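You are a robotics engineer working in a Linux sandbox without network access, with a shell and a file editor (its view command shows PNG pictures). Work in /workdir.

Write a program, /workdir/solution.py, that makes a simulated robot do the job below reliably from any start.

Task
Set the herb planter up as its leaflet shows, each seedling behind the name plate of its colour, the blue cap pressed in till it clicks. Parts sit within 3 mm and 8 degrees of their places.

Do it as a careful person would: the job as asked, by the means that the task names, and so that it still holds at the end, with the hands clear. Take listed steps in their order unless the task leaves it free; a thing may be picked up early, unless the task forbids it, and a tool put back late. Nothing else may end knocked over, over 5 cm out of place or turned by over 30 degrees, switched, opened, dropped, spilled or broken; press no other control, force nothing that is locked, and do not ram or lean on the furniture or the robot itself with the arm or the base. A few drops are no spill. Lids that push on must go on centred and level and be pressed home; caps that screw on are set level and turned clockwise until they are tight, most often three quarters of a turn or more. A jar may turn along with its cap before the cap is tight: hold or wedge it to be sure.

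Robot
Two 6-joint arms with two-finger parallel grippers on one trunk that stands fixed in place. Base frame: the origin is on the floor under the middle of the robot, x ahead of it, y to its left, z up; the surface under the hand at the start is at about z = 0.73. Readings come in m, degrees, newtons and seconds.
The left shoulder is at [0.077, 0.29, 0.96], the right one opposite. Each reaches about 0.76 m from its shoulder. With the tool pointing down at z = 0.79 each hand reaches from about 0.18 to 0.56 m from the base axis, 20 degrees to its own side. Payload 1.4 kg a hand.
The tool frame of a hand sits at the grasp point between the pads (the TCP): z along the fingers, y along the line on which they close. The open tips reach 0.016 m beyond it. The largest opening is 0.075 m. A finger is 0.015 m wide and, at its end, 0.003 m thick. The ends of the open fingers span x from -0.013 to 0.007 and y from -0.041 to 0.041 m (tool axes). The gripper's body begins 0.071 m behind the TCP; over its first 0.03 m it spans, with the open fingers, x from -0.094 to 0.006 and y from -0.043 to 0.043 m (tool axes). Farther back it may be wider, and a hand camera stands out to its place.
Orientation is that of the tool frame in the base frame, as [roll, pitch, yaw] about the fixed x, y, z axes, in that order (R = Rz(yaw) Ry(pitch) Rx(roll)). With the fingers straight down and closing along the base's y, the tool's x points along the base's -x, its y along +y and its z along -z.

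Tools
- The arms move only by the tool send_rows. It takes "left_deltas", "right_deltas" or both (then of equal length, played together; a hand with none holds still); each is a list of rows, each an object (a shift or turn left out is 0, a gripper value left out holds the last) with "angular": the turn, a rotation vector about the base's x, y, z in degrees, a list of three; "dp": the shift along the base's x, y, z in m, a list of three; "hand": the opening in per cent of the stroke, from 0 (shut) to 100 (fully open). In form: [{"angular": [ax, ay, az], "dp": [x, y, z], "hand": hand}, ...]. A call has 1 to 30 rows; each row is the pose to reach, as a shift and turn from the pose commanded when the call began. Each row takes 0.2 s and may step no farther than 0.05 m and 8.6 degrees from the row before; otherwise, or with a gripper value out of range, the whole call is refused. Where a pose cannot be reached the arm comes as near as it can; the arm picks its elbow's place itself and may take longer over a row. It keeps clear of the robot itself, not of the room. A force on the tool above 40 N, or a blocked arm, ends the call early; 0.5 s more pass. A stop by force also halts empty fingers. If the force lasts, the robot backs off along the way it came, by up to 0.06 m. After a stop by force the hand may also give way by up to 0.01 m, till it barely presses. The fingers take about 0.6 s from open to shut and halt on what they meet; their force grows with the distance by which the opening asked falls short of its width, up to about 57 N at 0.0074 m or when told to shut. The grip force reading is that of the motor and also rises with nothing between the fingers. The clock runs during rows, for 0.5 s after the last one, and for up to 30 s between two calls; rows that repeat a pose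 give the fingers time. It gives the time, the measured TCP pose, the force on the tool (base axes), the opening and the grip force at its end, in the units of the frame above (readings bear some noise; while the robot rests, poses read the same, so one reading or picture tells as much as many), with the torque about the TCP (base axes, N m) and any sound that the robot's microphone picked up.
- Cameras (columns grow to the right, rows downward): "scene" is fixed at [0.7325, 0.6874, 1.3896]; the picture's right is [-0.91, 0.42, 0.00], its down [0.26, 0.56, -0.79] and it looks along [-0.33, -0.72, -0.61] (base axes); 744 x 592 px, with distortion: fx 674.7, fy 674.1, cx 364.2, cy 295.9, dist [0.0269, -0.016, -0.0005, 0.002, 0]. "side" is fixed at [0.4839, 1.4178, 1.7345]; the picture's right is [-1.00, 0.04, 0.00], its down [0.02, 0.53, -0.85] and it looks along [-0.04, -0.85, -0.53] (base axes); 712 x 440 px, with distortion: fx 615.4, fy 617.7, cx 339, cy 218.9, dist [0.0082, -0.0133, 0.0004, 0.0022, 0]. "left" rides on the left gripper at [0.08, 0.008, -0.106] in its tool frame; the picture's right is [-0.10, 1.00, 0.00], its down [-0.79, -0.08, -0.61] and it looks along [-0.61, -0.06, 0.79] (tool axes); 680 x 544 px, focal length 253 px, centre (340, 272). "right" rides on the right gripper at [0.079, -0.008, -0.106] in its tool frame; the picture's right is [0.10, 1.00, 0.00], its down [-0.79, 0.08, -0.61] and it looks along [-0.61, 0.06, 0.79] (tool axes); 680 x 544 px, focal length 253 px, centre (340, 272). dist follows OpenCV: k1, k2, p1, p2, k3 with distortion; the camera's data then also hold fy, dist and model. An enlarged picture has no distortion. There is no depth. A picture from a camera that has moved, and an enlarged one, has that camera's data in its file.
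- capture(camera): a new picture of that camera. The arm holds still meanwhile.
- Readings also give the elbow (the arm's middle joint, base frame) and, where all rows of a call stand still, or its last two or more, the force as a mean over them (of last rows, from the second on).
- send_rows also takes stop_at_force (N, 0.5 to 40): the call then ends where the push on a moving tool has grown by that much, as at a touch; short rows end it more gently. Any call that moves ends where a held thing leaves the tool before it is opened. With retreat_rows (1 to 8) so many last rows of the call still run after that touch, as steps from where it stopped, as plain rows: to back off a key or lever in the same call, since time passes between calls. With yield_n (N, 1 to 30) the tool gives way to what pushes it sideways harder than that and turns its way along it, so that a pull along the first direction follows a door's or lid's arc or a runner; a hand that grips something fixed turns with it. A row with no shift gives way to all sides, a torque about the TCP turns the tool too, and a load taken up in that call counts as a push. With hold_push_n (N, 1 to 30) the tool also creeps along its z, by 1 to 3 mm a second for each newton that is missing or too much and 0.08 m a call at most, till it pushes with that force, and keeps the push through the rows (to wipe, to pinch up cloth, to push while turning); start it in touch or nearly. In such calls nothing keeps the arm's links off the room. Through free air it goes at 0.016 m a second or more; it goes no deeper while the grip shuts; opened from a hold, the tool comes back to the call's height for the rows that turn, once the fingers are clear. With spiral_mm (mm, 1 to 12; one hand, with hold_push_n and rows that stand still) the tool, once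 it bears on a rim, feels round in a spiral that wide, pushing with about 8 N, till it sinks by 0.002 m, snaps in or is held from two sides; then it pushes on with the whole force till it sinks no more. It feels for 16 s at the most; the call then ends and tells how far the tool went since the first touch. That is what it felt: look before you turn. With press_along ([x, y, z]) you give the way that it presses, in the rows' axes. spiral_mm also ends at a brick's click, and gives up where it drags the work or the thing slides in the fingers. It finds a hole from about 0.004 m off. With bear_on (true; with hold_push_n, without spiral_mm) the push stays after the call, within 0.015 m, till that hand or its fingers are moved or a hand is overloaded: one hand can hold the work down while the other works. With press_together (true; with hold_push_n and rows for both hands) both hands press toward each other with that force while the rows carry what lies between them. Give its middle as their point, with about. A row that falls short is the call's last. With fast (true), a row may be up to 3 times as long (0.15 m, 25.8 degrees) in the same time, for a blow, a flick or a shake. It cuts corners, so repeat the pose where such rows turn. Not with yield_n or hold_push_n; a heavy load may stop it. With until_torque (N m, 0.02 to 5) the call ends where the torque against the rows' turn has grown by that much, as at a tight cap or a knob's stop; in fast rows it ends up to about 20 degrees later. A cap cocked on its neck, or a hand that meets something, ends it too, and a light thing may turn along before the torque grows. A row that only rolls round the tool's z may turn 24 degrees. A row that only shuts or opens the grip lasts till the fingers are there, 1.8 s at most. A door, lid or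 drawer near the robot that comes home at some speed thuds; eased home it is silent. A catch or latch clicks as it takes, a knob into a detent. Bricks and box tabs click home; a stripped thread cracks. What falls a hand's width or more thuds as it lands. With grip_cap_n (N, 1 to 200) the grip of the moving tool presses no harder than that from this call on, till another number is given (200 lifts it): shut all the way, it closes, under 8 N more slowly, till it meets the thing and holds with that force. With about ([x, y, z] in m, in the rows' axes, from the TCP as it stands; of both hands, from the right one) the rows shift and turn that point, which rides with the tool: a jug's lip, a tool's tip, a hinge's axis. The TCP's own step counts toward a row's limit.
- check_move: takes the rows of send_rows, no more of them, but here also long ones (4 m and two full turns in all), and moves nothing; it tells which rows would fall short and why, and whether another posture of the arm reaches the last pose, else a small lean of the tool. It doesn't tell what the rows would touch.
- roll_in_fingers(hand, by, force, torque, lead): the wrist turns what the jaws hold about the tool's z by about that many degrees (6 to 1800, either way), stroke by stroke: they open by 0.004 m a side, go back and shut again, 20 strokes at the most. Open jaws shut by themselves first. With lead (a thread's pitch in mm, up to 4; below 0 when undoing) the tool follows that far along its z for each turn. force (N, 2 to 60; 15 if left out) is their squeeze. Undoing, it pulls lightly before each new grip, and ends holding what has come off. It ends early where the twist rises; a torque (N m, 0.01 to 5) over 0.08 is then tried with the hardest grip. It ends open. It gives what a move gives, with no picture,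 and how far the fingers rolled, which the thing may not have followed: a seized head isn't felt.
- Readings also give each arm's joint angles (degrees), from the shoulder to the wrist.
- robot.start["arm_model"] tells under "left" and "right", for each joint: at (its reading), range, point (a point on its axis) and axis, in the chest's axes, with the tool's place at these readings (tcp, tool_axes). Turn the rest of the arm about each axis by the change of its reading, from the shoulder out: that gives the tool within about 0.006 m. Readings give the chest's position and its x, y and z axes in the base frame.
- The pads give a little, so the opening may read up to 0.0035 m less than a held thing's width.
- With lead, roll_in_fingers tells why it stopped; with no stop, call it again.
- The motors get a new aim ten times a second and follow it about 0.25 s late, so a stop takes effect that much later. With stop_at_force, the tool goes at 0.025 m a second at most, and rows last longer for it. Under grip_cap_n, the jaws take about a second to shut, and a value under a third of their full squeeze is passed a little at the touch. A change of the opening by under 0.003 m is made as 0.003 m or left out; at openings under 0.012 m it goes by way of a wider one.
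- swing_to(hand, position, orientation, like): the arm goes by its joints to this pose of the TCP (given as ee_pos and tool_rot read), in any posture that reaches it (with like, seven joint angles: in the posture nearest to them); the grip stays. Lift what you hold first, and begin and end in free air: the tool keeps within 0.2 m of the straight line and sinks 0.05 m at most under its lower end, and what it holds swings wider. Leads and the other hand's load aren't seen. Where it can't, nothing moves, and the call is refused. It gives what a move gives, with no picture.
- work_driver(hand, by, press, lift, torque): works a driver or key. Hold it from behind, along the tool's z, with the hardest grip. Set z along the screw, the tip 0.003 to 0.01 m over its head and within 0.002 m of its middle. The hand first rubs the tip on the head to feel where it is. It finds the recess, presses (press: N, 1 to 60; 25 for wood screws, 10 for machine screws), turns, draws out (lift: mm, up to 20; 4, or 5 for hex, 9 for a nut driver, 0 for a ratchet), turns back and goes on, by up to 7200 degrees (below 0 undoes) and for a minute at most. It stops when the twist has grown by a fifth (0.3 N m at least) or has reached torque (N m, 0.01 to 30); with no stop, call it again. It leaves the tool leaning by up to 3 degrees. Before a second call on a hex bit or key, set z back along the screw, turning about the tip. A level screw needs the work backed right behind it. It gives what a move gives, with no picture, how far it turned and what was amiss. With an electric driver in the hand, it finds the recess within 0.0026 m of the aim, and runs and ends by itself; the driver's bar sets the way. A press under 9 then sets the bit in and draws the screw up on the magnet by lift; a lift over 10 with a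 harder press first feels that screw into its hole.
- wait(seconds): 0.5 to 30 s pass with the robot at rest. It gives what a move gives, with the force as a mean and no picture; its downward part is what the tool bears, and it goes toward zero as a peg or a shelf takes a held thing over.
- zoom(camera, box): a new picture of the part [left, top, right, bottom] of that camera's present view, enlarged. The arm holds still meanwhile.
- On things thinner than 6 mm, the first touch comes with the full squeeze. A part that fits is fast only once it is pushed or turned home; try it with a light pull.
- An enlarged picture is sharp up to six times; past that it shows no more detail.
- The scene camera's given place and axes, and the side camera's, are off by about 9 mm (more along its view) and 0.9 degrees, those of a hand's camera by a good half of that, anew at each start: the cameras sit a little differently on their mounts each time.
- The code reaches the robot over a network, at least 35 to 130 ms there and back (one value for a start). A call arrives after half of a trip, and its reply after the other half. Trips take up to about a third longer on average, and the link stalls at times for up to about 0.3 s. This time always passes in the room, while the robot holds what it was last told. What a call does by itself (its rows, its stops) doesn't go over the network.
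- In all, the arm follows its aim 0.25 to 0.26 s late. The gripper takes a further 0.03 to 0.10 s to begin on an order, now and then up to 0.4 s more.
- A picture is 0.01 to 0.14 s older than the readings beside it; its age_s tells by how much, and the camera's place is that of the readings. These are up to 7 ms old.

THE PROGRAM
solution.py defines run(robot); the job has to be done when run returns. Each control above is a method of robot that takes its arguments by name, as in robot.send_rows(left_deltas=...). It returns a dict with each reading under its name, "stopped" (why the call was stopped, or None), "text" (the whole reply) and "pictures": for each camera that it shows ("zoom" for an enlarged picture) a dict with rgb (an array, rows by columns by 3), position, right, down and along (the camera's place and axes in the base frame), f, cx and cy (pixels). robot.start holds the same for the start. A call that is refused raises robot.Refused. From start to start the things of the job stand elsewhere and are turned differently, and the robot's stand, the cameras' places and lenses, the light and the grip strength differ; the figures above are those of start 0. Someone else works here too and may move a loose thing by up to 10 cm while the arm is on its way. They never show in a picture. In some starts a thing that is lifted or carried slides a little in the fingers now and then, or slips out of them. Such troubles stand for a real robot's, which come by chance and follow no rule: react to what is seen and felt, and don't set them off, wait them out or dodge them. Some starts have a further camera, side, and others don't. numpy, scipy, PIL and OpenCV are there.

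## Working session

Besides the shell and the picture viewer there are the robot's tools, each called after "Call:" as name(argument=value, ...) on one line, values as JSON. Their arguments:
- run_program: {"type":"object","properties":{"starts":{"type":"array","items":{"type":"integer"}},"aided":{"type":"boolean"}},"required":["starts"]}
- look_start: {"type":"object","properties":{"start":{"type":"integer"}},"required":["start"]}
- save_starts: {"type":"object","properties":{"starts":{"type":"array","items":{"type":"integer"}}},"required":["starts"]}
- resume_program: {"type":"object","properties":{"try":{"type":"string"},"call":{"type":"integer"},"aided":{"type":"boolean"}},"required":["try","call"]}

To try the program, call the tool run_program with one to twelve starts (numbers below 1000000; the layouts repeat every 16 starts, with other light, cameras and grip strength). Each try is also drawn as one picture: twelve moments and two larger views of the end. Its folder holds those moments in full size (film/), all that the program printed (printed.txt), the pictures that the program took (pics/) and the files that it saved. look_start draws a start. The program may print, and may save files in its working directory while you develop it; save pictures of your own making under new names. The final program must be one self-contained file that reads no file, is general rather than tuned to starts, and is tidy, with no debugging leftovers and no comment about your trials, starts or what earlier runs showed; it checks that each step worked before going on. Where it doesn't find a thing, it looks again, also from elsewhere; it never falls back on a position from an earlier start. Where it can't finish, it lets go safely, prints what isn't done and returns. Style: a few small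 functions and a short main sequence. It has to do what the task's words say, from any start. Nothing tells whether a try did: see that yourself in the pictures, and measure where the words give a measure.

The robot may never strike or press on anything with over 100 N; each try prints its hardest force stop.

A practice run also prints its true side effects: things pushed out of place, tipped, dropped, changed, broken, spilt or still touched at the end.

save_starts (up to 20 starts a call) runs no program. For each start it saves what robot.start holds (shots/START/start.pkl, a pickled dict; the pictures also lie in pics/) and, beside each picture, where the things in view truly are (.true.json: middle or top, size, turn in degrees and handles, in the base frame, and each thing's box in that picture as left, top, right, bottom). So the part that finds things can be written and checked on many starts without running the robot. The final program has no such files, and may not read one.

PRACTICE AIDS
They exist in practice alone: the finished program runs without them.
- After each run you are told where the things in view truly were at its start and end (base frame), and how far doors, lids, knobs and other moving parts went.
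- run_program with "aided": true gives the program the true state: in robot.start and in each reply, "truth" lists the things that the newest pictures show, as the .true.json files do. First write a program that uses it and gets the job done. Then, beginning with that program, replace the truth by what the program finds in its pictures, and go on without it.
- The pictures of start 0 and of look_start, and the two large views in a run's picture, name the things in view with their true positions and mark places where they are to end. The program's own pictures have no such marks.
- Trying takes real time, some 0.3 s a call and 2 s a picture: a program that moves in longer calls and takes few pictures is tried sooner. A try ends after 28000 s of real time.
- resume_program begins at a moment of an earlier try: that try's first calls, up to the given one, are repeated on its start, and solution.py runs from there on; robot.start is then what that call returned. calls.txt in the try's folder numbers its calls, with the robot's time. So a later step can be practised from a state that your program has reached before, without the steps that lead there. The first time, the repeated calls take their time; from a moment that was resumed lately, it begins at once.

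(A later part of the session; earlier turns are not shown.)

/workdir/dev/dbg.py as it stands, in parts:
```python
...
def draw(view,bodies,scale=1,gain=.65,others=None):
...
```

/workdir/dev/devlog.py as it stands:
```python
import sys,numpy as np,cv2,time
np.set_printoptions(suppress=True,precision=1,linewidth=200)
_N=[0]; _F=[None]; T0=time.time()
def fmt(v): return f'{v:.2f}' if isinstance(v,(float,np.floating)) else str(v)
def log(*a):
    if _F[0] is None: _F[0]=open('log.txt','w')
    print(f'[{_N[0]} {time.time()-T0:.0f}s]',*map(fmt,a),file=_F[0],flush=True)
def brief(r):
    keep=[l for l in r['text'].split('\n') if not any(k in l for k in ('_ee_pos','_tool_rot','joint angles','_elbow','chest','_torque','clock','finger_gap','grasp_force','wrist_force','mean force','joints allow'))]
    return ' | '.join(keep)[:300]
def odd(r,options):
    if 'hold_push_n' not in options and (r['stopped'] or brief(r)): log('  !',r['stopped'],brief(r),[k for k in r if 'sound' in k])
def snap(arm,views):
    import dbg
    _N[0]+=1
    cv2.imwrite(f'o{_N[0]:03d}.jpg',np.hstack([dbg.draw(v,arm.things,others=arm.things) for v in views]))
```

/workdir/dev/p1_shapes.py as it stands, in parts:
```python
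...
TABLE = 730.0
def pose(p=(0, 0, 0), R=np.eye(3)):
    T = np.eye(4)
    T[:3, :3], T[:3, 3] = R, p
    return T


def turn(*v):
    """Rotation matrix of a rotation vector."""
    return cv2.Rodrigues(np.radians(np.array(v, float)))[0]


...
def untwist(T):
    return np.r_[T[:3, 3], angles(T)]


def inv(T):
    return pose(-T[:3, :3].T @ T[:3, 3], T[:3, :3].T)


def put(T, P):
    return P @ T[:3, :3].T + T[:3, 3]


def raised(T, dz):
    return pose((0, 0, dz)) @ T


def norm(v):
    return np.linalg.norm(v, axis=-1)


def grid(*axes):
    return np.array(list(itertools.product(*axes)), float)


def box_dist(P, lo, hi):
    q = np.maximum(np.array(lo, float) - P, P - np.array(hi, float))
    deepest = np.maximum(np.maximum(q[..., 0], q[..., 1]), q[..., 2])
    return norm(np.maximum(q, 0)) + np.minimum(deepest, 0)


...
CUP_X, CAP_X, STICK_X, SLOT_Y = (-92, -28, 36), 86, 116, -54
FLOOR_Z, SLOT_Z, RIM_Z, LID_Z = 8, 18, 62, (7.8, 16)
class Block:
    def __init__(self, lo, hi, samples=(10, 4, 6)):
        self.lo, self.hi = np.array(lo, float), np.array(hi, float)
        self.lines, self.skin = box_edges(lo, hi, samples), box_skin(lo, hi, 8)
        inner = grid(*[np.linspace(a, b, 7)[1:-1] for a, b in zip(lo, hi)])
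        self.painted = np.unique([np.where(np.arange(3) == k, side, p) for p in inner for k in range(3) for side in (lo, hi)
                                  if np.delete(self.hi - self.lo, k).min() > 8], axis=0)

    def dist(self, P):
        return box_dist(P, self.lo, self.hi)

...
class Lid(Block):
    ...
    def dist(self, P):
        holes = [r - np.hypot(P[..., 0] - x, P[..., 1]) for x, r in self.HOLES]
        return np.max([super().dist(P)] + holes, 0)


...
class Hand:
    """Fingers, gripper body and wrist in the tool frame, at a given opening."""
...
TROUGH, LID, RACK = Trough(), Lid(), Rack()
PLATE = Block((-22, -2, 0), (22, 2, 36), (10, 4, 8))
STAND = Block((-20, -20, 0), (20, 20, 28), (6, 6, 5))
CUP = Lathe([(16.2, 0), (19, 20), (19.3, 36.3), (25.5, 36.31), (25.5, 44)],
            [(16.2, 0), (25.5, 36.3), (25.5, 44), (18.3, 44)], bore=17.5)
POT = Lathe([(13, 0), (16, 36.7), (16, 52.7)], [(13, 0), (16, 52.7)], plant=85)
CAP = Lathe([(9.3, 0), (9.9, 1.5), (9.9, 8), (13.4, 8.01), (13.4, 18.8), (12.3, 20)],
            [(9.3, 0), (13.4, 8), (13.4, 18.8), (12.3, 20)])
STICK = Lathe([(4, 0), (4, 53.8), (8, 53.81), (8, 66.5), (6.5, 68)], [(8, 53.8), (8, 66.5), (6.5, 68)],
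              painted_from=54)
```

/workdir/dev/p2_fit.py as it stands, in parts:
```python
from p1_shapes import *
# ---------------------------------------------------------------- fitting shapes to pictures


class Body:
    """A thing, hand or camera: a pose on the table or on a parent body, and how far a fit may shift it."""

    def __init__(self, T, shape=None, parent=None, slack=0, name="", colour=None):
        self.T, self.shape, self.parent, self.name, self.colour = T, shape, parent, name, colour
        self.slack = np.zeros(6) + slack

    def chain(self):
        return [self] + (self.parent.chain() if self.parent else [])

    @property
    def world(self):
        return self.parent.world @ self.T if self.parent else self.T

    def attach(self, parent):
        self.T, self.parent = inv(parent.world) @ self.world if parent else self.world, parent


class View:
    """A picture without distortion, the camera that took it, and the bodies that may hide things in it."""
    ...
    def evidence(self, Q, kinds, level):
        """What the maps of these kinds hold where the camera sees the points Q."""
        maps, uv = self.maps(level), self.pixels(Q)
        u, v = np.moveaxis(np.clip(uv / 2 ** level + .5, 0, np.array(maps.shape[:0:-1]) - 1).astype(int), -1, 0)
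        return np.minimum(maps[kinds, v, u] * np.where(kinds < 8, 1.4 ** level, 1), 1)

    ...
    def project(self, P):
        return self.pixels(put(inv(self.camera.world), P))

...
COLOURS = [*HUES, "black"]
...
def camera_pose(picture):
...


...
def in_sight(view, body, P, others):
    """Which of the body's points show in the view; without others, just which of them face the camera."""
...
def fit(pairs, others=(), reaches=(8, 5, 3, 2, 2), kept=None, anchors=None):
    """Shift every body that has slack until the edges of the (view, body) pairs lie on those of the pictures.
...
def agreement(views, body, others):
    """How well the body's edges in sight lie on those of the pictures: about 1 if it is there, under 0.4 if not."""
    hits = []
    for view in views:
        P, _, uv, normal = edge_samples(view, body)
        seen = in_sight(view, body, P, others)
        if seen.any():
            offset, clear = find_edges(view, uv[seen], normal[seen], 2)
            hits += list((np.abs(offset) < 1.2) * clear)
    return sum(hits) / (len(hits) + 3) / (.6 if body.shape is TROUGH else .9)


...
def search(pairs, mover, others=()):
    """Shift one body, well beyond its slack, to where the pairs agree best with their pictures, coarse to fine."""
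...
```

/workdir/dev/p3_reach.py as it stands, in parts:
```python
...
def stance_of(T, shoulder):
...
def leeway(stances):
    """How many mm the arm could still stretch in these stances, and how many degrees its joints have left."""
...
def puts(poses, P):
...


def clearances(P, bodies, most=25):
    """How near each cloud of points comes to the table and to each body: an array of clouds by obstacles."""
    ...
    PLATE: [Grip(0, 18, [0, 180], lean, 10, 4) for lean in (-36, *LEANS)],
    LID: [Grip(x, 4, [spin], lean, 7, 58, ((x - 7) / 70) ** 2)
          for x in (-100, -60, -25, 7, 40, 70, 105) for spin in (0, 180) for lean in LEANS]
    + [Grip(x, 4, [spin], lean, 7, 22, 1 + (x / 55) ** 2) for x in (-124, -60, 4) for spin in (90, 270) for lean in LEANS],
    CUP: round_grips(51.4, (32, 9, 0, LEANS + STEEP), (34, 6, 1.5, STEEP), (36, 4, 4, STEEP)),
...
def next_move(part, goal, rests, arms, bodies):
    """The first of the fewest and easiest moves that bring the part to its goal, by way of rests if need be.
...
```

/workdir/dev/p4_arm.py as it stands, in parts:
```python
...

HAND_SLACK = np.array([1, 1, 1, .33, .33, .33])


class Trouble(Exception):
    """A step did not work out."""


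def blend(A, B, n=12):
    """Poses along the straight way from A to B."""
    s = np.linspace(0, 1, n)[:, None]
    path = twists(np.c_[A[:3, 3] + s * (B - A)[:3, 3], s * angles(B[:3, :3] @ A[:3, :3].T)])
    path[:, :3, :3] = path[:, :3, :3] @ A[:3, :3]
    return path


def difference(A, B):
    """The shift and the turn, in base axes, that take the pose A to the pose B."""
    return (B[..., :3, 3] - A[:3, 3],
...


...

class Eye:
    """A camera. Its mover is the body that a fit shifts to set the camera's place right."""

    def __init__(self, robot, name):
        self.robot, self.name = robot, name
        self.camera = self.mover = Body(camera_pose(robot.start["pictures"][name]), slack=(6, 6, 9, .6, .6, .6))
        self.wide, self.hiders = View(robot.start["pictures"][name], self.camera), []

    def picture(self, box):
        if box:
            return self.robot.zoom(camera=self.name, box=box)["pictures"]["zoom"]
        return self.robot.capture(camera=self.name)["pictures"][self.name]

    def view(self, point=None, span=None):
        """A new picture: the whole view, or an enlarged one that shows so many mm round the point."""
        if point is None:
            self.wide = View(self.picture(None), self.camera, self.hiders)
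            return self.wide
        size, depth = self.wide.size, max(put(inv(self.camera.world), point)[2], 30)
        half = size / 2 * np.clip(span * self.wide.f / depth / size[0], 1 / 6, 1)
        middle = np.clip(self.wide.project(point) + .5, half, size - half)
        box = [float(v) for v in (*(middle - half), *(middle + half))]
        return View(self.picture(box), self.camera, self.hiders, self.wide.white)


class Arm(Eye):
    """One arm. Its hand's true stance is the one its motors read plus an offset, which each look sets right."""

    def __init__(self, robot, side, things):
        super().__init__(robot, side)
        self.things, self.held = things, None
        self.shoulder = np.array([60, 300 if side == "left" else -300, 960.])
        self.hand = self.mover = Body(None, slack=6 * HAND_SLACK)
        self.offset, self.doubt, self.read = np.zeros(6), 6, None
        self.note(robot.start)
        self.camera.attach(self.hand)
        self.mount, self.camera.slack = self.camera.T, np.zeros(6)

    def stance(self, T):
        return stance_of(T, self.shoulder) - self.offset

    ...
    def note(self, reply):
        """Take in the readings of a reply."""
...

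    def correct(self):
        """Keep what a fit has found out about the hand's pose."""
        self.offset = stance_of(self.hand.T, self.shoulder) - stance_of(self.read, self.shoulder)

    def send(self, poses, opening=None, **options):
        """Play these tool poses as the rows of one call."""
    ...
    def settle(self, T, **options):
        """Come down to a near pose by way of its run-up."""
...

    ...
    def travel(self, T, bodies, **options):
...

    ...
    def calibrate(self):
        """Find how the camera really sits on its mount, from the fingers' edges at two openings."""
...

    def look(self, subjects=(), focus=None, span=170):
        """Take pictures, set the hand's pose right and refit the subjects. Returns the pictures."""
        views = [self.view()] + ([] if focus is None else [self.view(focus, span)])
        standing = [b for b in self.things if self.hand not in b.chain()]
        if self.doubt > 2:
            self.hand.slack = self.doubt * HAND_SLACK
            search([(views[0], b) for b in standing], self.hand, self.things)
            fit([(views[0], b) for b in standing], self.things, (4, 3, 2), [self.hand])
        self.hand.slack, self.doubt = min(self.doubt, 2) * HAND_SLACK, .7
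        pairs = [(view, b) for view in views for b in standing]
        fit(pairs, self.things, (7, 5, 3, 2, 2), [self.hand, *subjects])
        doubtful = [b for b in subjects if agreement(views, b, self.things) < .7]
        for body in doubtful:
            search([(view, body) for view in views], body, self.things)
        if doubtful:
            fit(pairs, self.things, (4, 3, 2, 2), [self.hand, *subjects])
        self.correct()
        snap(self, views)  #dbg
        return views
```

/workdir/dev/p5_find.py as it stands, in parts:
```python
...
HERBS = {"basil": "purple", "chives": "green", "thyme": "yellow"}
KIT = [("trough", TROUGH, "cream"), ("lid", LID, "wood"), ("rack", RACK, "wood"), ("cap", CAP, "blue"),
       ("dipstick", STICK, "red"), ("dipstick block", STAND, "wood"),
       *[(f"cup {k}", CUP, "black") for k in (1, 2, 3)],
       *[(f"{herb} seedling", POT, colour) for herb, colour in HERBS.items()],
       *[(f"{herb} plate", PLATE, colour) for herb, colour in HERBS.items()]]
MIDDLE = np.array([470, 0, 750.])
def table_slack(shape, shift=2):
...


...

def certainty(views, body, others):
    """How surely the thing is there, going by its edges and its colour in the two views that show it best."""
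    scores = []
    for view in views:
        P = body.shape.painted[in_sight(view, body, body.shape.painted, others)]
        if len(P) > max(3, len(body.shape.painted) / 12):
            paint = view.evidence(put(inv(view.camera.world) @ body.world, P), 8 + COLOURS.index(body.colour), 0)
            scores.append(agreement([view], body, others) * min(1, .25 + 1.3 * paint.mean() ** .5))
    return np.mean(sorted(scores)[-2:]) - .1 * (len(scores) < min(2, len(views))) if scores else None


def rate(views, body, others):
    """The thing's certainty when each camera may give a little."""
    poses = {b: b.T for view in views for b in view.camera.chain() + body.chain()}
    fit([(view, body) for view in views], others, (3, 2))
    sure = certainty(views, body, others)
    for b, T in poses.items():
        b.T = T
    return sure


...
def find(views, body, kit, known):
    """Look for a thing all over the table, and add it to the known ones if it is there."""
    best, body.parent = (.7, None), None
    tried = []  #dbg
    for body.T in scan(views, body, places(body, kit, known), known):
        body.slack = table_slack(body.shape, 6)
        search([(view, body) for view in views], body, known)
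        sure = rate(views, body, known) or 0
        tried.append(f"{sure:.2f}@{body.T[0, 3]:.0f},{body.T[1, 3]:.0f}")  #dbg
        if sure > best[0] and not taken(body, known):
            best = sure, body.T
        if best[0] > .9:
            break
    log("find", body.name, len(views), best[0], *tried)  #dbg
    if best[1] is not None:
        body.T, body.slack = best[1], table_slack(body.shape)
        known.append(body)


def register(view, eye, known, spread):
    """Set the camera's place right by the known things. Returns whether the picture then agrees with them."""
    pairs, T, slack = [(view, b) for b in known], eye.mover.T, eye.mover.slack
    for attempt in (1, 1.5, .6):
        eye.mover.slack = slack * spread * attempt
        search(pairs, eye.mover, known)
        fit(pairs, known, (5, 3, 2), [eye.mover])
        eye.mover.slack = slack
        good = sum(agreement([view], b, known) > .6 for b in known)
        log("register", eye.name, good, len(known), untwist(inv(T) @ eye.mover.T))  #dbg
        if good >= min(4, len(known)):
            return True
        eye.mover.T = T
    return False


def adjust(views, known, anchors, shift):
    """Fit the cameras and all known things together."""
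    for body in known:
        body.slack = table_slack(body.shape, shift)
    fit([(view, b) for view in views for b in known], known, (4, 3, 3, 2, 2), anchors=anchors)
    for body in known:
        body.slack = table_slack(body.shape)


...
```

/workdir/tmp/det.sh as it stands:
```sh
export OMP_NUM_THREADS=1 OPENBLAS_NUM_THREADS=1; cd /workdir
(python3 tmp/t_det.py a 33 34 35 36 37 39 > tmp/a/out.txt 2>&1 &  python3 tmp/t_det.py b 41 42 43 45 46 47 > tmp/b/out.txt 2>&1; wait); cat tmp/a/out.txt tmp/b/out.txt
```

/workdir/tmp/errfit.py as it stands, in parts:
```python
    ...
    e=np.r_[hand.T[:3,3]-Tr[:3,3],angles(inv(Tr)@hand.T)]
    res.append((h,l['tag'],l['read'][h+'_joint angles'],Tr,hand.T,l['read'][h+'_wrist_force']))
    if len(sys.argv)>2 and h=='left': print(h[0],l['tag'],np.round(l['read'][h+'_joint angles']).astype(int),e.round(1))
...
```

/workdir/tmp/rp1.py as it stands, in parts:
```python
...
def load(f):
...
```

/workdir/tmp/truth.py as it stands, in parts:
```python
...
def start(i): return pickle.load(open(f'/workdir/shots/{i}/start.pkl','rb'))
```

View /workdir/tmp/pl.png

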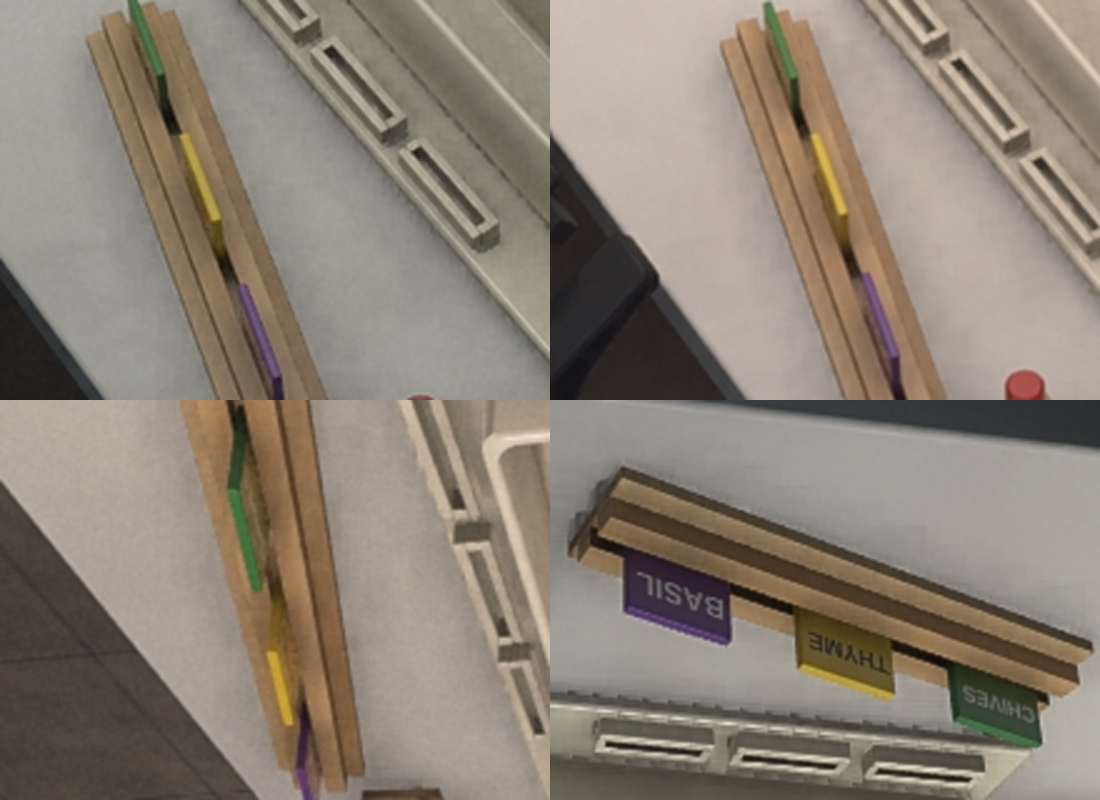

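```bash
cd /workdir; python3 - <<'E'
s=open('dev/p1_shapes.py').read()
a=s.index("        inner = grid(*[np.linspace(a, b, 7)"); b=s.index("    def dist(self, P):\n        return box_dist(P, self.lo, self.hi)")
s=s[:a]+"        self.painted = grid(*[np.linspace(a, b, 7)[1:-1] for a, b in zip(lo[:2], hi[:2])], hi[2:])\n\n"+s[b:]
open('dev/p1_shapes.py','w').write(s)
E
bash tmp/det.sh
```

```text
33 33s views 4/4 missing [] bias [0.4 1.2 0. ] max dev [1.2 1.3 0.8] least sure basil seedling 0.96
34 31s views 4/4 missing [] bias [3.4 0.7 0. ] max dev [1.3 1.6 1.7] least sure cap 0.91
35 26s views 4/4 missing [] bias [-1.3  3.2  0. ] max dev [0.9 1.4 0.7] least sure cup 1 0.98
36 24s views 4/4 missing [] bias [ 0.9 -3.3  0. ] max dev [0.6 1.3 1.1] least sure chives plate 0.9
37 22s views 4/4 missing [] bias [-3.4  4.8  0. ] max dev [0.9 1.5 1.6] least sure cap 0.91
39 20s views 4/4 missing [] bias [0.6 3.7 0. ] max dev [2.1 1.9 0.8] least sure chives plate 0.92
41 26s views 4/4 missing [] bias [-1.1  1.4  0. ] max dev [1.1 1.2 0.6] least sure basil seedling 0.98
42 37s views 4/4 missing [] bias [-1.2  0.1  0. ] max dev [1.7 1.  0.5] least sure thyme plate 0.94
43 35s views 4/4 missing [] bias [-3.4 -0.4  0. ] max dev [2.2 1.4 0.5] least sure cap 0.97
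45 30s views 4/4 missing [] bias [-0.7  0.   0. ] max dev [1.3 1.6 1.1] least sure chives plate 0.97
46 16s views 4/4 missing [] bias [-1.3  0.2  0. ] max dev [0.7 1.7 1.2] least sure basil plate 0.96
47 20s views 4/4 missing [] bias [ 0. -0.  0.] max dev [0.9 0.7 1.4] least sure thyme plate 0.95
```

```bash
cd /workdir; python3 - <<'E'
s=open('dev/p2_fit.py').read()
s=s.replace('''    """How well the body's edges in sight lie on those of the pictures: about 1 if it is there, under 0.4 if not."""''','''    """How well the body's edges lie on those of the pictures: about 1 if it is there, under 0.4 if not, NaN unseen."""''')
s=s.replace('''    return sum(hits) / (len(hits) + 3) / (.6 if body.shape is TROUGH else .9)
''','''    return sum(hits) / (len(hits) + 2) / (.6 if body.shape is TROUGH else .9) if len(hits) > 7 else np.nan


def certainty(views, body, others):
    """How surely the thing is there, going by its edges and its colour in the two views that show it best."""
    scores = []
    for view in views:
        P = body.shape.painted[in_sight(view, body, body.shape.painted, others)]
        if len(P) > max(3, len(body.shape.painted) / 12):
            paint = view.evidence(put(inv(view.camera.world) @ body.world, P), 8 + COLOURS.index(body.colour), 0)
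            scores.append(agreement([view], body, others) * min(1, .25 + 1.3 * paint.mean() ** .5))
    scores = sorted(score for score in scores if score >= 0)
    return np.mean(scores[-2:]) - .1 * (len(scores) < min(2, len(views))) if scores else np.nan
''')
open('dev/p2_fit.py','w').write(s)

s=open('dev/p4_arm.py').read()
a=s.index('class Eye:'); b=s.index('class Arm(Eye):')
s=s[:a]+'''class Eye:
    """A camera. Its mover is the body that a fit shifts to set the camera's place right; doubt says by how many mm."""
    SLACK = np.array([1, 1, 1.5, .1, .1, .1])

    def __init__(self, robot, name, things):
        self.robot, self.name, self.things = robot, name, things
        self.camera = self.mover = Body(camera_pose(robot.start["pictures"][name]))
        self.wide, self.hiders, self.doubt = View(robot.start["pictures"][name], self.camera), [], 6

    def picture(self, box):
        if box:
            return self.robot.zoom(camera=self.name, box=box)["pictures"]["zoom"]
        return self.robot.capture(camera=self.name)["pictures"][self.name]

    def view(self, point=None, span=None):
        """A new picture: the whole view, or an enlarged one that shows so many mm round the point."""
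        self.mover.slack = self.doubt * self.SLACK
        if point is None:
            self.wide = View(self.picture(None), self.camera, self.hiders)
            return self.wide
        size, depth = self.wide.size, max(put(inv(self.camera.world), point)[2], 30)
        half = size / 2 * np.clip(span * self.wide.f / depth / size[0], 1 / 6, 1)
        middle = np.clip(self.wide.project(point) + .5, half, size - half)
        box = [float(v) for v in (*(middle - half), *(middle + half))]
        return View(self.picture(box), self.camera, self.hiders, self.wide.white)

    def register(self, view, spread=1):
        """Set the camera's place right by the known things. Returns whether the picture then agrees with them."""
        pairs, T = [(view, b) for b in self.things if not b.held], self.mover.T
        for attempt in (1, 1.6, .5, 2.4):
            self.mover.T, self.mover.slack = T, self.SLACK * self.doubt * spread * attempt
            search(pairs, self.mover, self.things)
            fit(pairs, self.things, (5, 3, 2), [self.mover])
            scores = np.array([agreement([view], b, self.things) for _, b in pairs])
            good = (scores > .6).sum() >= np.clip((scores >= 0).sum() / 2, 1, 4)
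            log("register", self.name, good, (scores > .6).sum(), (scores >= 0).sum(), untwist(inv(T) @ self.mover.T), quiet=good and attempt == 1)  #dbg
            if good:
                break
        self.mover.T, self.mover.slack = self.mover.T if good else T, self.SLACK * self.doubt
        return good

    def trust(self):
        """Keep what a fit has found out about the camera's place."""
        self.doubt = .3


'''+s[b:]
s=s.replace('''HAND_SLACK = np.array([1, 1, 1, .33, .33, .33])


''','''
''')
a=s.index('    def __init__(self, robot, side, things):'); b=s.index('    def stance(self, T):')
s=s[:a].rstrip('\n')+'''
    SLACK = np.array([1, 1, 1, .33, .33, .33])

    def __init__(self, robot, side, things):
        super().__init__(robot, side, things)
        self.shoulder = np.array([60, 300 if side == "left" else -300, 960.])
        self.hand = self.mover = Body(None)
        self.offset, self.read, self.held, self.helpers = np.zeros(6), None, None, []
        self.note(robot.start)
        self.camera.attach(self.hand)
        self.mount = self.camera.T

'''+s[b:]
s=s.replace('''    def correct(self):
        """Keep what a fit has found out about the hand's pose."""
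        self.offset = stance_of(self.hand.T, self.shoulder) - stance_of(self.read, self.shoulder)
''','''    def trust(self):
        self.offset, self.doubt = stance_of(self.hand.T, self.shoulder) - stance_of(self.read, self.shoulder), .7
''')
a=s.index('    def look(self, subjects')
s=s[:a]+'''    def look(self, subject, focus, helped=False):
        """Take pictures, also with the other cameras if helped, and refit the hand and the subject. Returns them."""
        eyes, standing = [self] + self.helpers * helped, [b for b in self.things if not b.held]
        views = [self.view()]
        if self.doubt > 2 and not self.register(views[0]):
            raise Trouble("the hand's camera does not see what it should")
        eyes = [eye for eye in eyes if eye is self or eye.doubt <= 2 or eye.register(eye.view())]
        for eye in eyes:
            eye.doubt = min(eye.doubt, 2)
            views.append(eye.view(focus, 160 if eye is self else 260))
        kept = [eye.mover for eye in eyes] + [subject]
        fit([(view, b) for view in views for b in standing], self.things, (7, 5, 3, 2, 2), kept)
        if subject and not agreement(views[:2], subject, self.things) > .7:
            refind(views, subject, subject, subject.slack, self.things)
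        if self.held and helped:
            self.held.parent.slack = PINCH
            if not agreement(views, self.held, self.things) > .8:
                refind(views, self.held, self.held.parent, SLIDE, self.things)
            standing, kept = self.things, kept + [self.held.parent]
        fit([(view, b) for view in views for b in standing], self.things, (3, 2, 2), kept)
        for eye in eyes:
            eye.trust()
        snap(self, views)  #dbg
        return views
'''
s=s.replace('''
class Trouble(Exception):''','''PINCH, SLIDE = np.array([1, .5, 1, 1, 2, 1]), np.array([3, .5, 5, 2, 8, 2])  # how a held part may sit: as a rule, at worst


class Trouble(Exception):''')
open('dev/p4_arm.py','w').write(s)

s=open('dev/p2_fit.py').read()
s=s.replace('''    def attach(self, parent):''','''    @property
    def held(self):
        return any(isinstance(b.shape, Hand) for b in self.chain())

    def attach(self, parent):''')
s+='''

def refind(views, body, mover, slack, others):
    """Search for a better pose of the body by shifting the mover, and keep it if it is clearly better."""
    pairs, kept, tries = [(view, body) for view in views], mover.slack, []
    for wide in (False, True):
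        mover.slack = slack if wide else kept
        if wide:
            search(pairs, mover, others)
        fit(pairs, others, (4, 3, 2), [mover])
        tries.append((np.nan_to_num(agreement(views, body, others)) - .08 * wide, mover.T))
    log("refind", body.name, tries[0][0], tries[1][0] + .08, untwist(inv(tries[0][1]) @ tries[1][1]))  #dbg
    mover.T, mover.slack = max(tries, key=lambda entry: entry[0])[1], kept
'''
s=s.replace("from p1_shapes import *\n","from p1_shapes import *\nfrom devlog import log  #dbg\n")
open('dev/p2_fit.py','w').write(s)

s=open('dev/p5_find.py').read()
a=s.index('def certainty'); b=s.index('def rate'); s=s[:a]+s[b:]
a=s.index('def register'); b=s.index('def adjust'); s=s[:a]+s[b:]
s=s.replace("sure = rate(views, body, known) or 0","sure = rate(views, body, known)")
a=s.index('def adjust')
s=s[:a]+'''def adjust(views, known, anchors, shift=None):
    """Fit the cameras and all known things together. With a shift, things may move that far on the table."""
    slacks = {body: body.slack for body in known}
    for body in known:
        body.slack = table_slack(body.shape, shift) if shift else body.slack
    fit([(view, b) for view in views for b in known if not b.held], known, (4, 3, 3, 2, 2), anchors=anchors)
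    for body, slack in slacks.items():
        body.slack = slack


def take_stock(sights, kit, known):
    """Bring the known things up to date from one new view of each eye."""
    first, anchors, views = not known, {eye.mover: eye.mover.T for eye, _ in sights}, []
    for eye, view in sights:
        if not known or eye.doubt <= 2 or eye.register(view, 1 + first):
            views.append(view)
            adjust(views, known, anchors, 40 * first)
        for body in kit.values():
            if first and len(known) < 7 and body not in known:
                find(views, body, kit, known)
                adjust(views, known, anchors, 40)
    for body in [b for b in kit.values() if not b.held]:
        if body in known and not any(b.name and b not in known for b in body.chain()):
            if certainty(views, body, known) < .7:
                refind(views, body, body, 2 * body.slack, known)
            if not certainty(views, body, known) < .6:
                continue
        if body in known:
            log("lost", body.name, certainty(views, body, known))  #dbg
            known.remove(body)
        find(views, body, kit, known)
    adjust(views, known, anchors, 10 * first)
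    for eye, view in sights:
        if view in views and known:
            eye.trust()
    snap(eye, views)  #dbg
'''
s=s.replace('''    best, body.parent = (.7, None), None
''','''    best, body.parent = (.7, None), None
''')
open('dev/p5_find.py','w').write(s)

s=open('dev/devlog.py').read()
s=s.replace("def log(*a):\n","def log(*a,quiet=False):\n    if quiet: return\n")
s=s.replace("np.hstack([dbg.draw(v,arm.things,others=arm.things) for v in views]))","montage([dbg.draw(v,arm.things,others=arm.things) for v in views]))")
s+='''def montage(ims):
    ims=[cv2.copyMakeBorder(i[:544,:700],0,max(0,544-i.shape[0]),0,max(0,700-i.shape[1]),0) for i in ims]
    if len(ims)>4: ims=ims[1:]
    if len(ims)==3: ims.append(ims[0]*0)
    return np.hstack(ims) if len(ims)<3 else np.vstack([np.hstack(ims[:2]),np.hstack(ims[2:4])])
'''
open('dev/devlog.py','w').write(s)
E
cat > dev/p6_job.py <<'E'
from p5_find import *
# ---------------------------------------------------------------- picking and placing

DOWN = [0, 0, -1]
# For each kind of part: the squeeze (N), how deep it goes into its seat and its play there (mm).
SQUEEZE = {PLATE: 60, LID: 60, CAP: 60, STICK: 45, CUP: 25, POT: 25}
DEPTH = {PLATE: 10, LID: 8, CAP: 8, STICK: 54, CUP: 36.4, POT: 41}
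PLAY = {PLATE: .6, LID: 1, CAP: .3, STICK: .7, CUP: 2, POT: 2.3}


def facing(T, part, hint):
    """Of the poses that the part's symmetry makes equal to T, the one nearest to the hint."""
    R = T[:3, :3].T @ hint[:3, :3]
    spin = np.degrees(np.arctan2(R[1, 0] - R[0, 1], R[0, 0] + R[1, 1]))
    return T @ pose(R=turn(0, 0, {LID: 0, PLATE: 180 * round(spin / 180)}.get(part.shape, spin)))


def misfit(part, T):
    """The shift and turn of the part from the pose T."""
    return untwist(inv(facing(T, part, part.world)) @ part.world)


def confirm(views, body, things, trouble):
    if not np.nanmax([0] + [agreement([view], body, things) for view in views[1:]]) > .6:
        raise Trouble(f"the {body.name} {trouble}")


def check_grip(arm):
    if arm.gap < arm.held_gap / 2:
        raise Trouble(f"the {arm.held.name} slipped out of the fingers")


def pick(arm, part, grip, G, bodies):
    """Take the part with the tool at the pose G in its frame, and lift it."""
    planned = part.world
    arm.travel(raised(planned @ G, 45), bodies, opening=grip.opening)
    for attempt in range(3):
        views = arm.look(part, (part.world @ G)[:3, 3])
        log("pick", agreement(views, part, arm.things), np.r_[difference(part.world @ G, arm.hand.T)], arm.offset)  #dbg
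        confirm(views, part, arm.things, "is not where it was")
        if norm(misfit(part, planned)[:3]) > 12:
            raise Trouble(f"the {part.name} has been moved")
        if attempt == 2 or norm(difference(part.world @ G, arm.hand.T)[0]) < 2.5:
            break
        arm.settle(part.world @ G)
    arm.fingers(0, grip_cap_n=SQUEEZE[part.shape])
    if not -5 < arm.gap - grip.width < 2 or arm.gap < 1.5:
        raise Trouble(f"the fingers missed the {part.name}")
    part.attach(Body(np.eye(4), parent=arm.hand, slack=(.2, 2, .2, 2, .3, 2)))
    part.slack, arm.held, arm.held_gap = np.zeros(6), part, arm.gap
    view = arm.view(arm.hand.T[:3, 3], 160)
    fit([(view, part)], arm.things, (12, 7, 4, 3, 2), [part.parent])
    log("held", arm.gap, agreement([view], part, arm.things), untwist(part.parent.T))  #dbg
    arm.move(raised(arm.hand.T, 45))
    check_grip(arm)


def holding(arm, T):
    """The tool pose that puts the held part at the pose T."""
    return facing(T, arm.held, arm.meant) @ inv(arm.held.world) @ arm.hand.T


def hover(arm, target, holder, bodies, within):
    """Bring the held part to the pose that target() gives, by sight."""
    arm.travel(holding(arm, raised(target(), 15)), bodies)
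    for attempt in range(4):
        check_grip(arm)
        views = arm.look(holder, target()[:3, 3], helped=True)
        off = untwist(inv(target()) @ arm.held.world)
        log("hover", off, holder and agreement(views, holder, arm.things), np.array([100 * agreement([v], arm.held, arm.things) for v in views]).round(), untwist(arm.held.parent.T))  #dbg
        confirm(views, arm.held, arm.things, "sits askew in the fingers")
        if holder:
            confirm(views, holder, arm.things, "is not where it was")
        if attempt == 3 or norm(off[:2]) < within and off[2] < 4:
            break
        arm.settle(holding(arm, target()))


def press(arm, force, poses=None, **options):
    """Push the held part down with this force, going through the poses meanwhile."""
    reply = arm.send([arm.hand.T] * 6 if poses is None else poses, hold_push_n=force, press_along=DOWN, **options)
    log("press", force, options, misfit(arm.held, arm.goal()) if arm.held else "", reply[arm.name + "_wrist_force"], brief(reply))  #dbg
    return reply


def slot_in(arm, goal, holder, bodies):
    """A plate goes in by one corner first and is then wiped against that end of its slot."""
    tilts = [pose((-2.2 * s, 0, DEPTH[PLATE] + 4), turn(0, 6 * s, 0)) for s in (1, -1)]
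    tilt = max(tilts, key=lambda T: leeway(arm.stance(holding(arm, goal() @ T)))[0])
    hover(arm, lambda: goal() @ tilt, holder, bodies, 1.2)
    wipe = blend(arm.hand.T, pose(-2.2 * tilt[0, 3] * goal()[:3, 0]) @ arm.hand.T, 6)
    press(arm, 3, wipe[[0, 0, 0, 1, 2, 3, 4, 5, 5, 5, 5]])
    if misfit(arm.held, goal())[2] > 5.5:
        press(arm, 5, spiral_mm=4)
    return misfit(arm.held, goal())[2] < 5.5


def feel_in(arm, goal, holder, bodies):
    """A part with little play is let down lightly; if it stays on the rim, it feels round for its seat."""
    depth = DEPTH[arm.held.shape]
    hover(arm, lambda: raised(goal(), depth + 3), holder, bodies, .9)
    press(arm, 2, [arm.hand.T] * 4)
    if misfit(arm.held, goal())[2] > depth - 4:
        press(arm, 6, spiral_mm=4)
    if arm.held.shape is CAP:
        press(arm, 30)
    return misfit(arm.held, goal())[2] < depth - 4


def lower(arm, goal):
    """Let the held part down onto its place, or until the fingers are about to touch what is there."""
    T, fingers = holding(arm, goal()), Hand(arm.gap + 12).fingers
    near = [b for b in arm.things if b is not arm.held]
    heights = np.arange(0, 20.)
    room = clearances(puts(np.array([raised(T, dz) for dz in heights]), fingers), near).min(1)
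    T = raised(T, heights[np.argmax(room > 2)])
    if T[2, 3] < arm.hand.T[2, 3] - 2:
        arm.move(T, 8)
    log("lower", heights[np.argmax(room > 2)], np.r_[difference(T, arm.hand.T)])  #dbg
    return arm.hand.T[2, 3] < T[2, 3] + 3.5


def let_go(arm, T, holder):
    """Open the fingers and draw the hand up. The part is then taken to lie at the pose T on the holder."""
    part, arm.held = arm.held, None
    arm.fingers(arm.gap + 12)
    part.T, part.parent, part.slack = T, None, table_slack(part.shape)
    part.attach(holder)
    arm.move(raised(arm.hand.T, 45))


def place(arm, T, holder, bodies, final):
    """Put the held part at the pose T, in its seat on the holder or at a rest."""
    part, seat, arm.meant = arm.held, inv(holder.world) @ T if holder else T, T
    goal = (lambda: holder.world @ seat) if holder else (lambda: seat)
    arm.goal = goal  #dbg
    if final and PLAY[part.shape] < 2:
        way_in = slot_in if part.shape is PLATE else feel_in
        if not way_in(arm, goal, holder, bodies):
            raise Trouble(f"the {part.name} does not go in")
    else:
        hover(arm, lambda: raised(goal(), DEPTH[part.shape] + 5 if final else 12), holder, bodies, 2.5)
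    if not lower(arm, goal):
        raise Trouble(f"the {part.name} is caught on something")
    let_go(arm, goal(), holder)
    if final:
        part.slack = np.array([PLAY[part.shape], PLAY[part.shape], 3, 3, 3, 1])
    views = arm.look(part, part.world[:3, 3], helped=True)
    log("placed", np.array([100 * agreement([v], part, arm.things) for v in views]).round(), misfit(part, goal()))  #dbg
    confirm(views, part, arm.things, "is not where it was put")


# ---------------------------------------------------------------- the job

TRUNK = Body(np.eye(4), Block((0, -420, 700), (175, 420, 880)))
# Where the left hand waits and looks from, as x, y, z, heading and lean; the right one does so opposite.
LOOKOUTS = [(335, 320, 1030, -45, 36), (470, 270, 1010, -70, 30), (290, 190, 1000, -15, 30)]


class Job:
    def __init__(self, robot):
        self.kit = {name: Body(None, shape, name=name, colour=colour) for name, shape, colour in KIT}
        self.things, self.walls = [], [TRUNK]
        self.arms = [Arm(robot, side, self.things) for side in ("left", "right")]
        self.eyes = [Eye(robot, name, self.things) for name in ("scene", "side") if name in robot.start["pictures"]] + self.arms
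        for eye in self.eyes:
            eye.hiders = [arm.hand for arm in self.arms]
        for arm in self.arms:
            arm.helpers = [eye for eye in self.eyes if eye is not arm]
            arm.calibrate()

    def bodies(self, arm=None):
        return self.things + self.walls + [other.hand for other in self.arms if arm and other is not arm]

    def park(self, arm, lookout=LOOKOUTS[0]):
        x, y, z, heading, lean = np.array(lookout) * (1, np.sign(arm.shoulder[1]), 1, np.sign(arm.shoulder[1]), 1)
        T = pose((x, y, z), turn(0, 0, heading) @ turn(0, 180 - lean, 0))
        if norm(difference(T, arm.hand.T)[0]) > 40:
            arm.travel(T, self.bodies(arm))

    def survey(self):
        """Look over the whole table, from further places while a thing is missing."""
        for lookout, span in zip(LOOKOUTS, (850, 1100, 1400)):
            for arm in self.arms:
                self.park(arm, lookout)
            take_stock([(eye, eye.view(MIDDLE, span)) for eye in self.eyes], self.kit, self.things)
            if len(self.things) == len(self.kit):
                break
        if self.kit["trough"] in self.things and len(self.walls) == 1:
            self.walls.append(self.leaflet())

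    def leaflet(self):
        """A wall that keeps the hands off the leaflet, which leans back behind all parts."""
        T = self.kit["trough"].world
        back = max(put(inv(T) @ b.world, grid(*zip(b.shape.lo, b.shape.hi)))[:, 1].max() for b in self.things)
        return Body(T @ pose((0, max(back + 15, 200), 0), turn(-35, 0, 0)), Block((-300, 0, 0), (300, 20, 400)))

    def steps(self):
        """Each part with what it goes on and its seat there, in the leaflet's order."""
        kit, cups = self.kit, [self.kit[f"cup {k}"] for k in (1, 2, 3)]
        return ([(kit[f"{herb} plate"], kit["trough"], pose((x, SLOT_Y, FLOOR_Z))) for herb, x in zip(HERBS, CUP_X)]
                + [(kit["lid"], kit["trough"], pose((0, 0, RIM_Z - LID_Z[0])))]
                + [(part, kit["lid"], pose((x, 0, LID_Z[1] - DEPTH[part.shape])))
                   for part, x in zip([kit["cap"], kit["dipstick"], *cups], [CAP_X, STICK_X, *CUP_X])]
                + [(kit[f"{herb} seedling"], cup, pose((0, 0, 3))) for herb, cup in zip(HERBS, cups)])

    def seated(self, part, holder, seat):
        if part not in self.things or holder not in self.things or part.held:
            return False
        off = misfit(part, holder.world @ seat)
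        return norm(off[:3]) < 2.8 and norm(off[3:]) < (1 if part.shape is LID else 6)

    def rests(self, part):
        """Free poses where the part may be put down for a new grip, each with what it then lies on."""
        trough = self.kit["trough"]
        if part.shape is LID:
            return [(trough.world @ pose((0, 0, RIM_Z - LID_Z[0]), turn(0, 0, spin)), trough)
                    for spin in (180, 60, 90, 120, 240, 270, 300)]
        if part.shape in (PLATE, STICK):
            return []
        others = [b for b in self.things if b is not part]
        hull = cv2.convexHull(np.float32([b.world[:2, 3] for b in self.things]))
        spots = np.array([p for p in grid(range(230, 640, 25), range(-350, 351, 25), [TABLE])
                          if cv2.pointPolygonTest(hull, tuple(p[:2]), False) > 0])
        room = clearances(spots[:, None] + grid([0], [0], (10, 40)), others, 90)[:, 1:].min(1)
        found = []
        for k in np.argsort(-room):
            if room[k] > 48 and all(norm(T[:3, 3] - spots[k]) > 70 for T, _ in found):
                found.append((pose(spots[k]), None))
        return found[:8]

    def carry(self, part, holder, seat):
        """Move the part to its seat, or to a rest from where it can be taken there."""
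        for body in (part, holder):
            if body not in self.things:
                raise Trouble(f"the {body.name} is not to be seen")
        if not part.held:
            goal, rests = holder.world @ seat, self.rests(part)
            move = next_move(part, goal, [T for T, _ in rests], self.arms, self.bodies())
            if not move:
                raise Trouble(f"the {part.name} is out of reach")
            arm, grip, G, stop, G_end = move
            log(part.name, arm.name, "final" if stop is goal else "rest", "width", grip.width, arm.stance(part.world @ G), arm.stance(stop @ G_end))  #dbg
            on = holder if stop is goal else next(b for T, b in rests if T is stop)
            self.plan = arm, (inv(on.world) if on else np.eye(4)) @ stop @ G_end @ inv(G), on, stop is goal
            self.park(self.arms[arm is self.arms[0]])
            pick(arm, part, grip, G, self.bodies(arm))
        arm, T, on, final = self.plan
        place(arm, on.world @ T if on else T, on, self.bodies(arm), final)

    def recover(self):
        """Get the hands clear and look at everything anew."""
        for arm in self.arms:
            if arm.held and arm.gap < arm.held_gap / 2:
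                arm.held.attach(None)
                self.things.remove(arm.held)
                arm.held = None
            if not arm.held and arm.gap < 70:
                arm.fingers(arm.gap + 12)
            if arm.hand.T[2, 3] < TABLE + 150:
                arm.move(raised(arm.hand.T, 40))
        self.survey()

    def install(self, part, holder, seat):
        """Bring the part to its seat, trying again where something goes wrong."""
        for attempt in range(8):
            checkpoint(self, part.name)  #dbg
            if self.seated(part, holder, seat):
                return True
            try:
                self.carry(part, holder, seat)
            except Trouble as trouble:
                log("TROUBLE", trouble)  #dbg
                print(f"Trying again: {trouble}.")
                self.recover()
        return self.seated(part, holder, seat)

    def finish(self):
        self.survey()
        undone = [part.name for part, holder, seat in self.steps() if not self.seated(part, holder, seat)]
        print("Not in place: " + ", ".join(undone) + "." if undone else "The planter is set up.")


def run(robot):
    job = Job(robot)
    job.survey()
    main(job)


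def main(job):
    for step in job.steps():
        if not job.install(*step):
            break
    job.finish()
E
cat >> dev/devlog.py <<'E'
import pickle
class Counting:
    def __init__(self,robot,n=0): self._r,self.n,self.start,self.Refused=robot,n,robot.start,robot.Refused
    def __getattr__(self,k):
        f=getattr(self._r,k)
        def g(**kw):
            self.n+=1; return f(**kw)
        return g
def _shared():
    import p1_shapes as p
    return {k:getattr(p,k) for k in 'TROUGH LID RACK PLATE STAND CUP POT CAP STICK'.split()}
def checkpoint(job,name):
    r=job.arms[0].robot; sh={id(v):k for k,v in _shared().items()}; sh[id(r)]='robot'
    if getattr(checkpoint,'n',None)==r.n: return
    checkpoint.n=r.n
    class P(pickle.Pickler):
        def persistent_id(self,o): return sh.get(id(o))
    for e in job.eyes: e.wide.pyramid=[]; e.wide.soft=None; e.wide.rgb=None
    with open(f'cp{r.n}.pkl','wb') as f: P(f).dump(job)
    log('--- call',r.n,name)
def restore(path,robot):
    sh=_shared(); sh['robot']=robot
    class U(pickle.Unpickler):
        def persistent_load(self,k): return sh[k]
    return U(open(path,'rb')).load()
E
cat > dev/exp.py <<'E'
import p6_job,devlog,os,re,traceback
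def run(robot):
    try:
        if os.path.exists('/workdir/dev/resume.txt'):
            path=open('/workdir/dev/resume.txt').read().strip(); r=devlog.Counting(robot,int(re.findall(r'cp(\d+)',path)[0]))
            p6_job.main(devlog.restore(path,r))
        else: p6_job.run(devlog.Counting(robot))
    except Exception:
        devlog.log(traceback.format_exc()); raise
E
sed -i 's/LID: \[Grip(x, 4, \[spin\], lean, 7, 58/LID: [Grip(x, 6, [spin], lean, 7, 58/; s/+ \[Grip(x, 4, \[spin\], lean, 7, 22/+ [Grip(x, 6, [spin], lean, 7, 22/' dev/p3_reach.py
cat solution.py; cd dev; python3 -c "import exp"; head -5 ../runs/018_start11/calls.txt
```

```text
import sys
sys.path.insert(0,'/workdir/dev')
from exp import run
1 1.4 s send_rows
2 1.5 s zoom
3 2.9 s send_rows
4 3.0 s zoom
5 4.6 s send_rows
```

Call:
run_program(starts=[11])

```text
start 11: the program crashed; ended at 59 s after 46 calls; force stops 0; side effects: none; picture: runs/019_start11/film.png
truly, at the start (base frame, m): planter lid middle [0.58, 0.218, 0.738], turned 149.0 degrees; growing cup middle [0.206, 0.146, 0.752], turned 152.0 degrees; basil seedling middle [0.633, -0.059, 0.772], turned 84.0 degrees; basil name plate middle [0.423, -0.07, 0.754], turned -61.0 degrees; growing cup middle [0.238, 0.258, 0.752], turned -168.0 degrees; chives seedling middle [0.713, -0.024, 0.772], turned -72.0 degrees; chives name plate middle [0.349, 0.061, 0.754], turned -61.0 degrees; growing cup middle [0.341, 0.271, 0.752], turned -46.0 degrees; thyme seedling middle [0.602, -0.116, 0.772], turned -37.0 degrees; thyme name plate middle [0.386, -0.004, 0.754], turned -61.0 degrees; dipstick middle [0.492, -0.112, 0.77], turned -50.0 degrees; filler cap middle [0.555, -0.161, 0.74], turned -23.0 degrees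; lemon jar middle [0.212, 0.361, 0.753], turned -45.0 degrees; plum jar middle [0.152, 0.301, 0.753], turned -63.0 degrees; fig jar middle [0.272, 0.421, 0.753], turned -27.0 degrees; planter trough middle [0.485, 0.075, 0.761], turned -45.0 degrees
truly, at the end (base frame, m): planter lid middle [0.58, 0.218, 0.738], turned 149.0 degrees; growing cup middle [0.206, 0.146, 0.752], turned 152.0 degrees; basil seedling middle [0.633, -0.059, 0.772], turned 84.0 degrees; basil name plate middle [0.392, 0.111, 0.756], turned -44.0 degrees; growing cup middle [0.238, 0.258, 0.752], turned -168.0 degrees; chives seedling middle [0.713, -0.024, 0.772], turned -72.0 degrees; chives name plate middle [0.349, 0.061, 0.754], turned -60.0 degrees; growing cup middle [0.341, 0.271, 0.752], turned -46.0 degrees; thyme seedling middle [0.602, -0.116, 0.772], turned -37.0 degrees; thyme name plate middle [0.387, -0.004, 0.754], turned -60.0 degrees; dipstick middle [0.492, -0.112, 0.77], turned -50.0 degrees; filler cap middle [0.555, -0.161, 0.74], turned -23.0 degrees; planter trough middle [0.485, 0.075, 0.761], turned -45.0 degrees; label rack middle [0.387, -0.004, 0.738], turned -60.0 degrees; dipstick block middle [0.492, -0.112, 0.744], turned -50.0 degrees; plum jar middle [0.152, 0.301, 0.753], turned -63.0 degrees
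Traceback (most recent call last):
  File "/workdir/dev/exp.py", line 7, in run
    else: p6_job.run(devlog.Counting(robot))
          ~~~~~~~~~~^^^^^^^^^^^^^^^^^^^^^^^^
  File "/workdir/dev/p6_job.py", line 287, in run
    main(job)
    ~~~~^^^^^
  File "/workdir/dev/p6_job.py", line 292, in main
    if not job.install(*step):
           ~~~~~~~~~~~^^^^^^^
  File "/workdir/dev/p6_job.py", line 267, in install
    checkpoint(self, part.name)  #dbg
    ~~~~~~~~~~^^^^^^^^^^^^^^^^^
  File "/workdir/dev/devlog.py", line 41, in checkpoint
    with open(f'cp{r.n}.pkl','wb') as f: P(f).dump(job)
                                         ~~~~~~~~~^^^^^
AttributeError: Can't get local object 'place.<locals>.<lambda>'
```

```bash
cd /workdir; sed -i 's/    for e in job.eyes: e.wide.pyramid=\[\];/    for e in job.eyes: e.goal=None; e.wide.pyramid=[];/' dev/devlog.py; grep -v " find " runs/019_start11/log.txt | cut -c1-200 | head -40
```

```text
[0 13s] moving (array([ 2.3, -1.6, -0.5]), array([ 0. , -0.5,  0.4]))
[1 29s] --- call 16 basil plate
[1 29s] basil plate left final width 4 [-43.8 503.  -13.5 161.2   6.9  15.8] [-27.7 365.7 -11.5 161.3   6.9  16.1]
[2 38s] pick 0.98 [10.3  9.4 46.4  0.5  0.5 -1.5] [-0.5  7.  -3.9  2.7 -1.9  0.6]
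[3 42s] pick 0.98 [ 1.4  1.6  0.9  0.1 -0.2 -0.2] [-0.3  7.  -4.1  2.7 -1.9  0.6]
[3 44s] held 2.90 0.83 [-0.   1.4 -0.   0.1  0.   0.2]
[3 52s] refind basil plate 0.82 0.83 [-0.2 -0.   0.  -0.   0.6  0. ]
[4 53s] hover [-3.5  0.1 20.6 -0.5  0.3 -0.1] 1.06 [101.  93.  84.  94.  75.] [-0.3  1.5 -0.3 -0.3 -0.   0.2]
[5 60s] hover [ 0.5  0.7  0.2 -0.  -0.3 -0.1] 1.08 [104.  89.  82.  98.  90.] [-0.1  1.6 -0.6 -0.3  0.3  0. ]
[5 63s] press 3 {} [-0.9 -1.1 12.3 -0.3  6.2  0.4] [0.3, 0.2, 9.2] 
[5 68s] press 5 {'spiral_mm': 4} [-1.3 -0.6  2.4 -1.   7.1  0.5] [-0.2, 0.4, 4.1] the left tool went since the first touch: [-0.0004, 0.0008, -0.0106] | stopped in row 6 (left hand): it sank and bears
[5 68s] lower 0.00 [-2.1  2.1  1.8 -4.4 -5.7  0.5]
[6 75s] placed [ 99. 102.  83. 102. 105.] [-0.4  0.3 -0.1  0.  -0.5  0.5]
[6 75s] Traceback (most recent call last):
  File "/workdir/dev/exp.py", line 7, in run
    else: p6_job.run(devlog.Counting(robot))
          ~~~~~~~~~~^^^^^^^^^^^^^^^^^^^^^^^^
  File "/workdir/dev/p6_job.py", line 287, in run
    main(job)
    ~~~~^^^^^
  File "/workdir/dev/p6_job.py", line 292, in main
    if not job.install(*step):
           ~~~~~~~~~~~^^^^^^^
  File "/workdir/dev/p6_job.py", line 267, in install
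    checkpoint(self, part.name)  #dbg
    ~~~~~~~~~~^^^^^^^^^^^^^^^^^
  File "/workdir/dev/devlog.py", line 41, in checkpoint
    with open(f'cp{r.n}.pkl','wb') as f: P(f).dump(job)
                                         ~~~~~~~~~^^^^^
AttributeError: Can't get local object 'place.<locals>.<lambda>'
```

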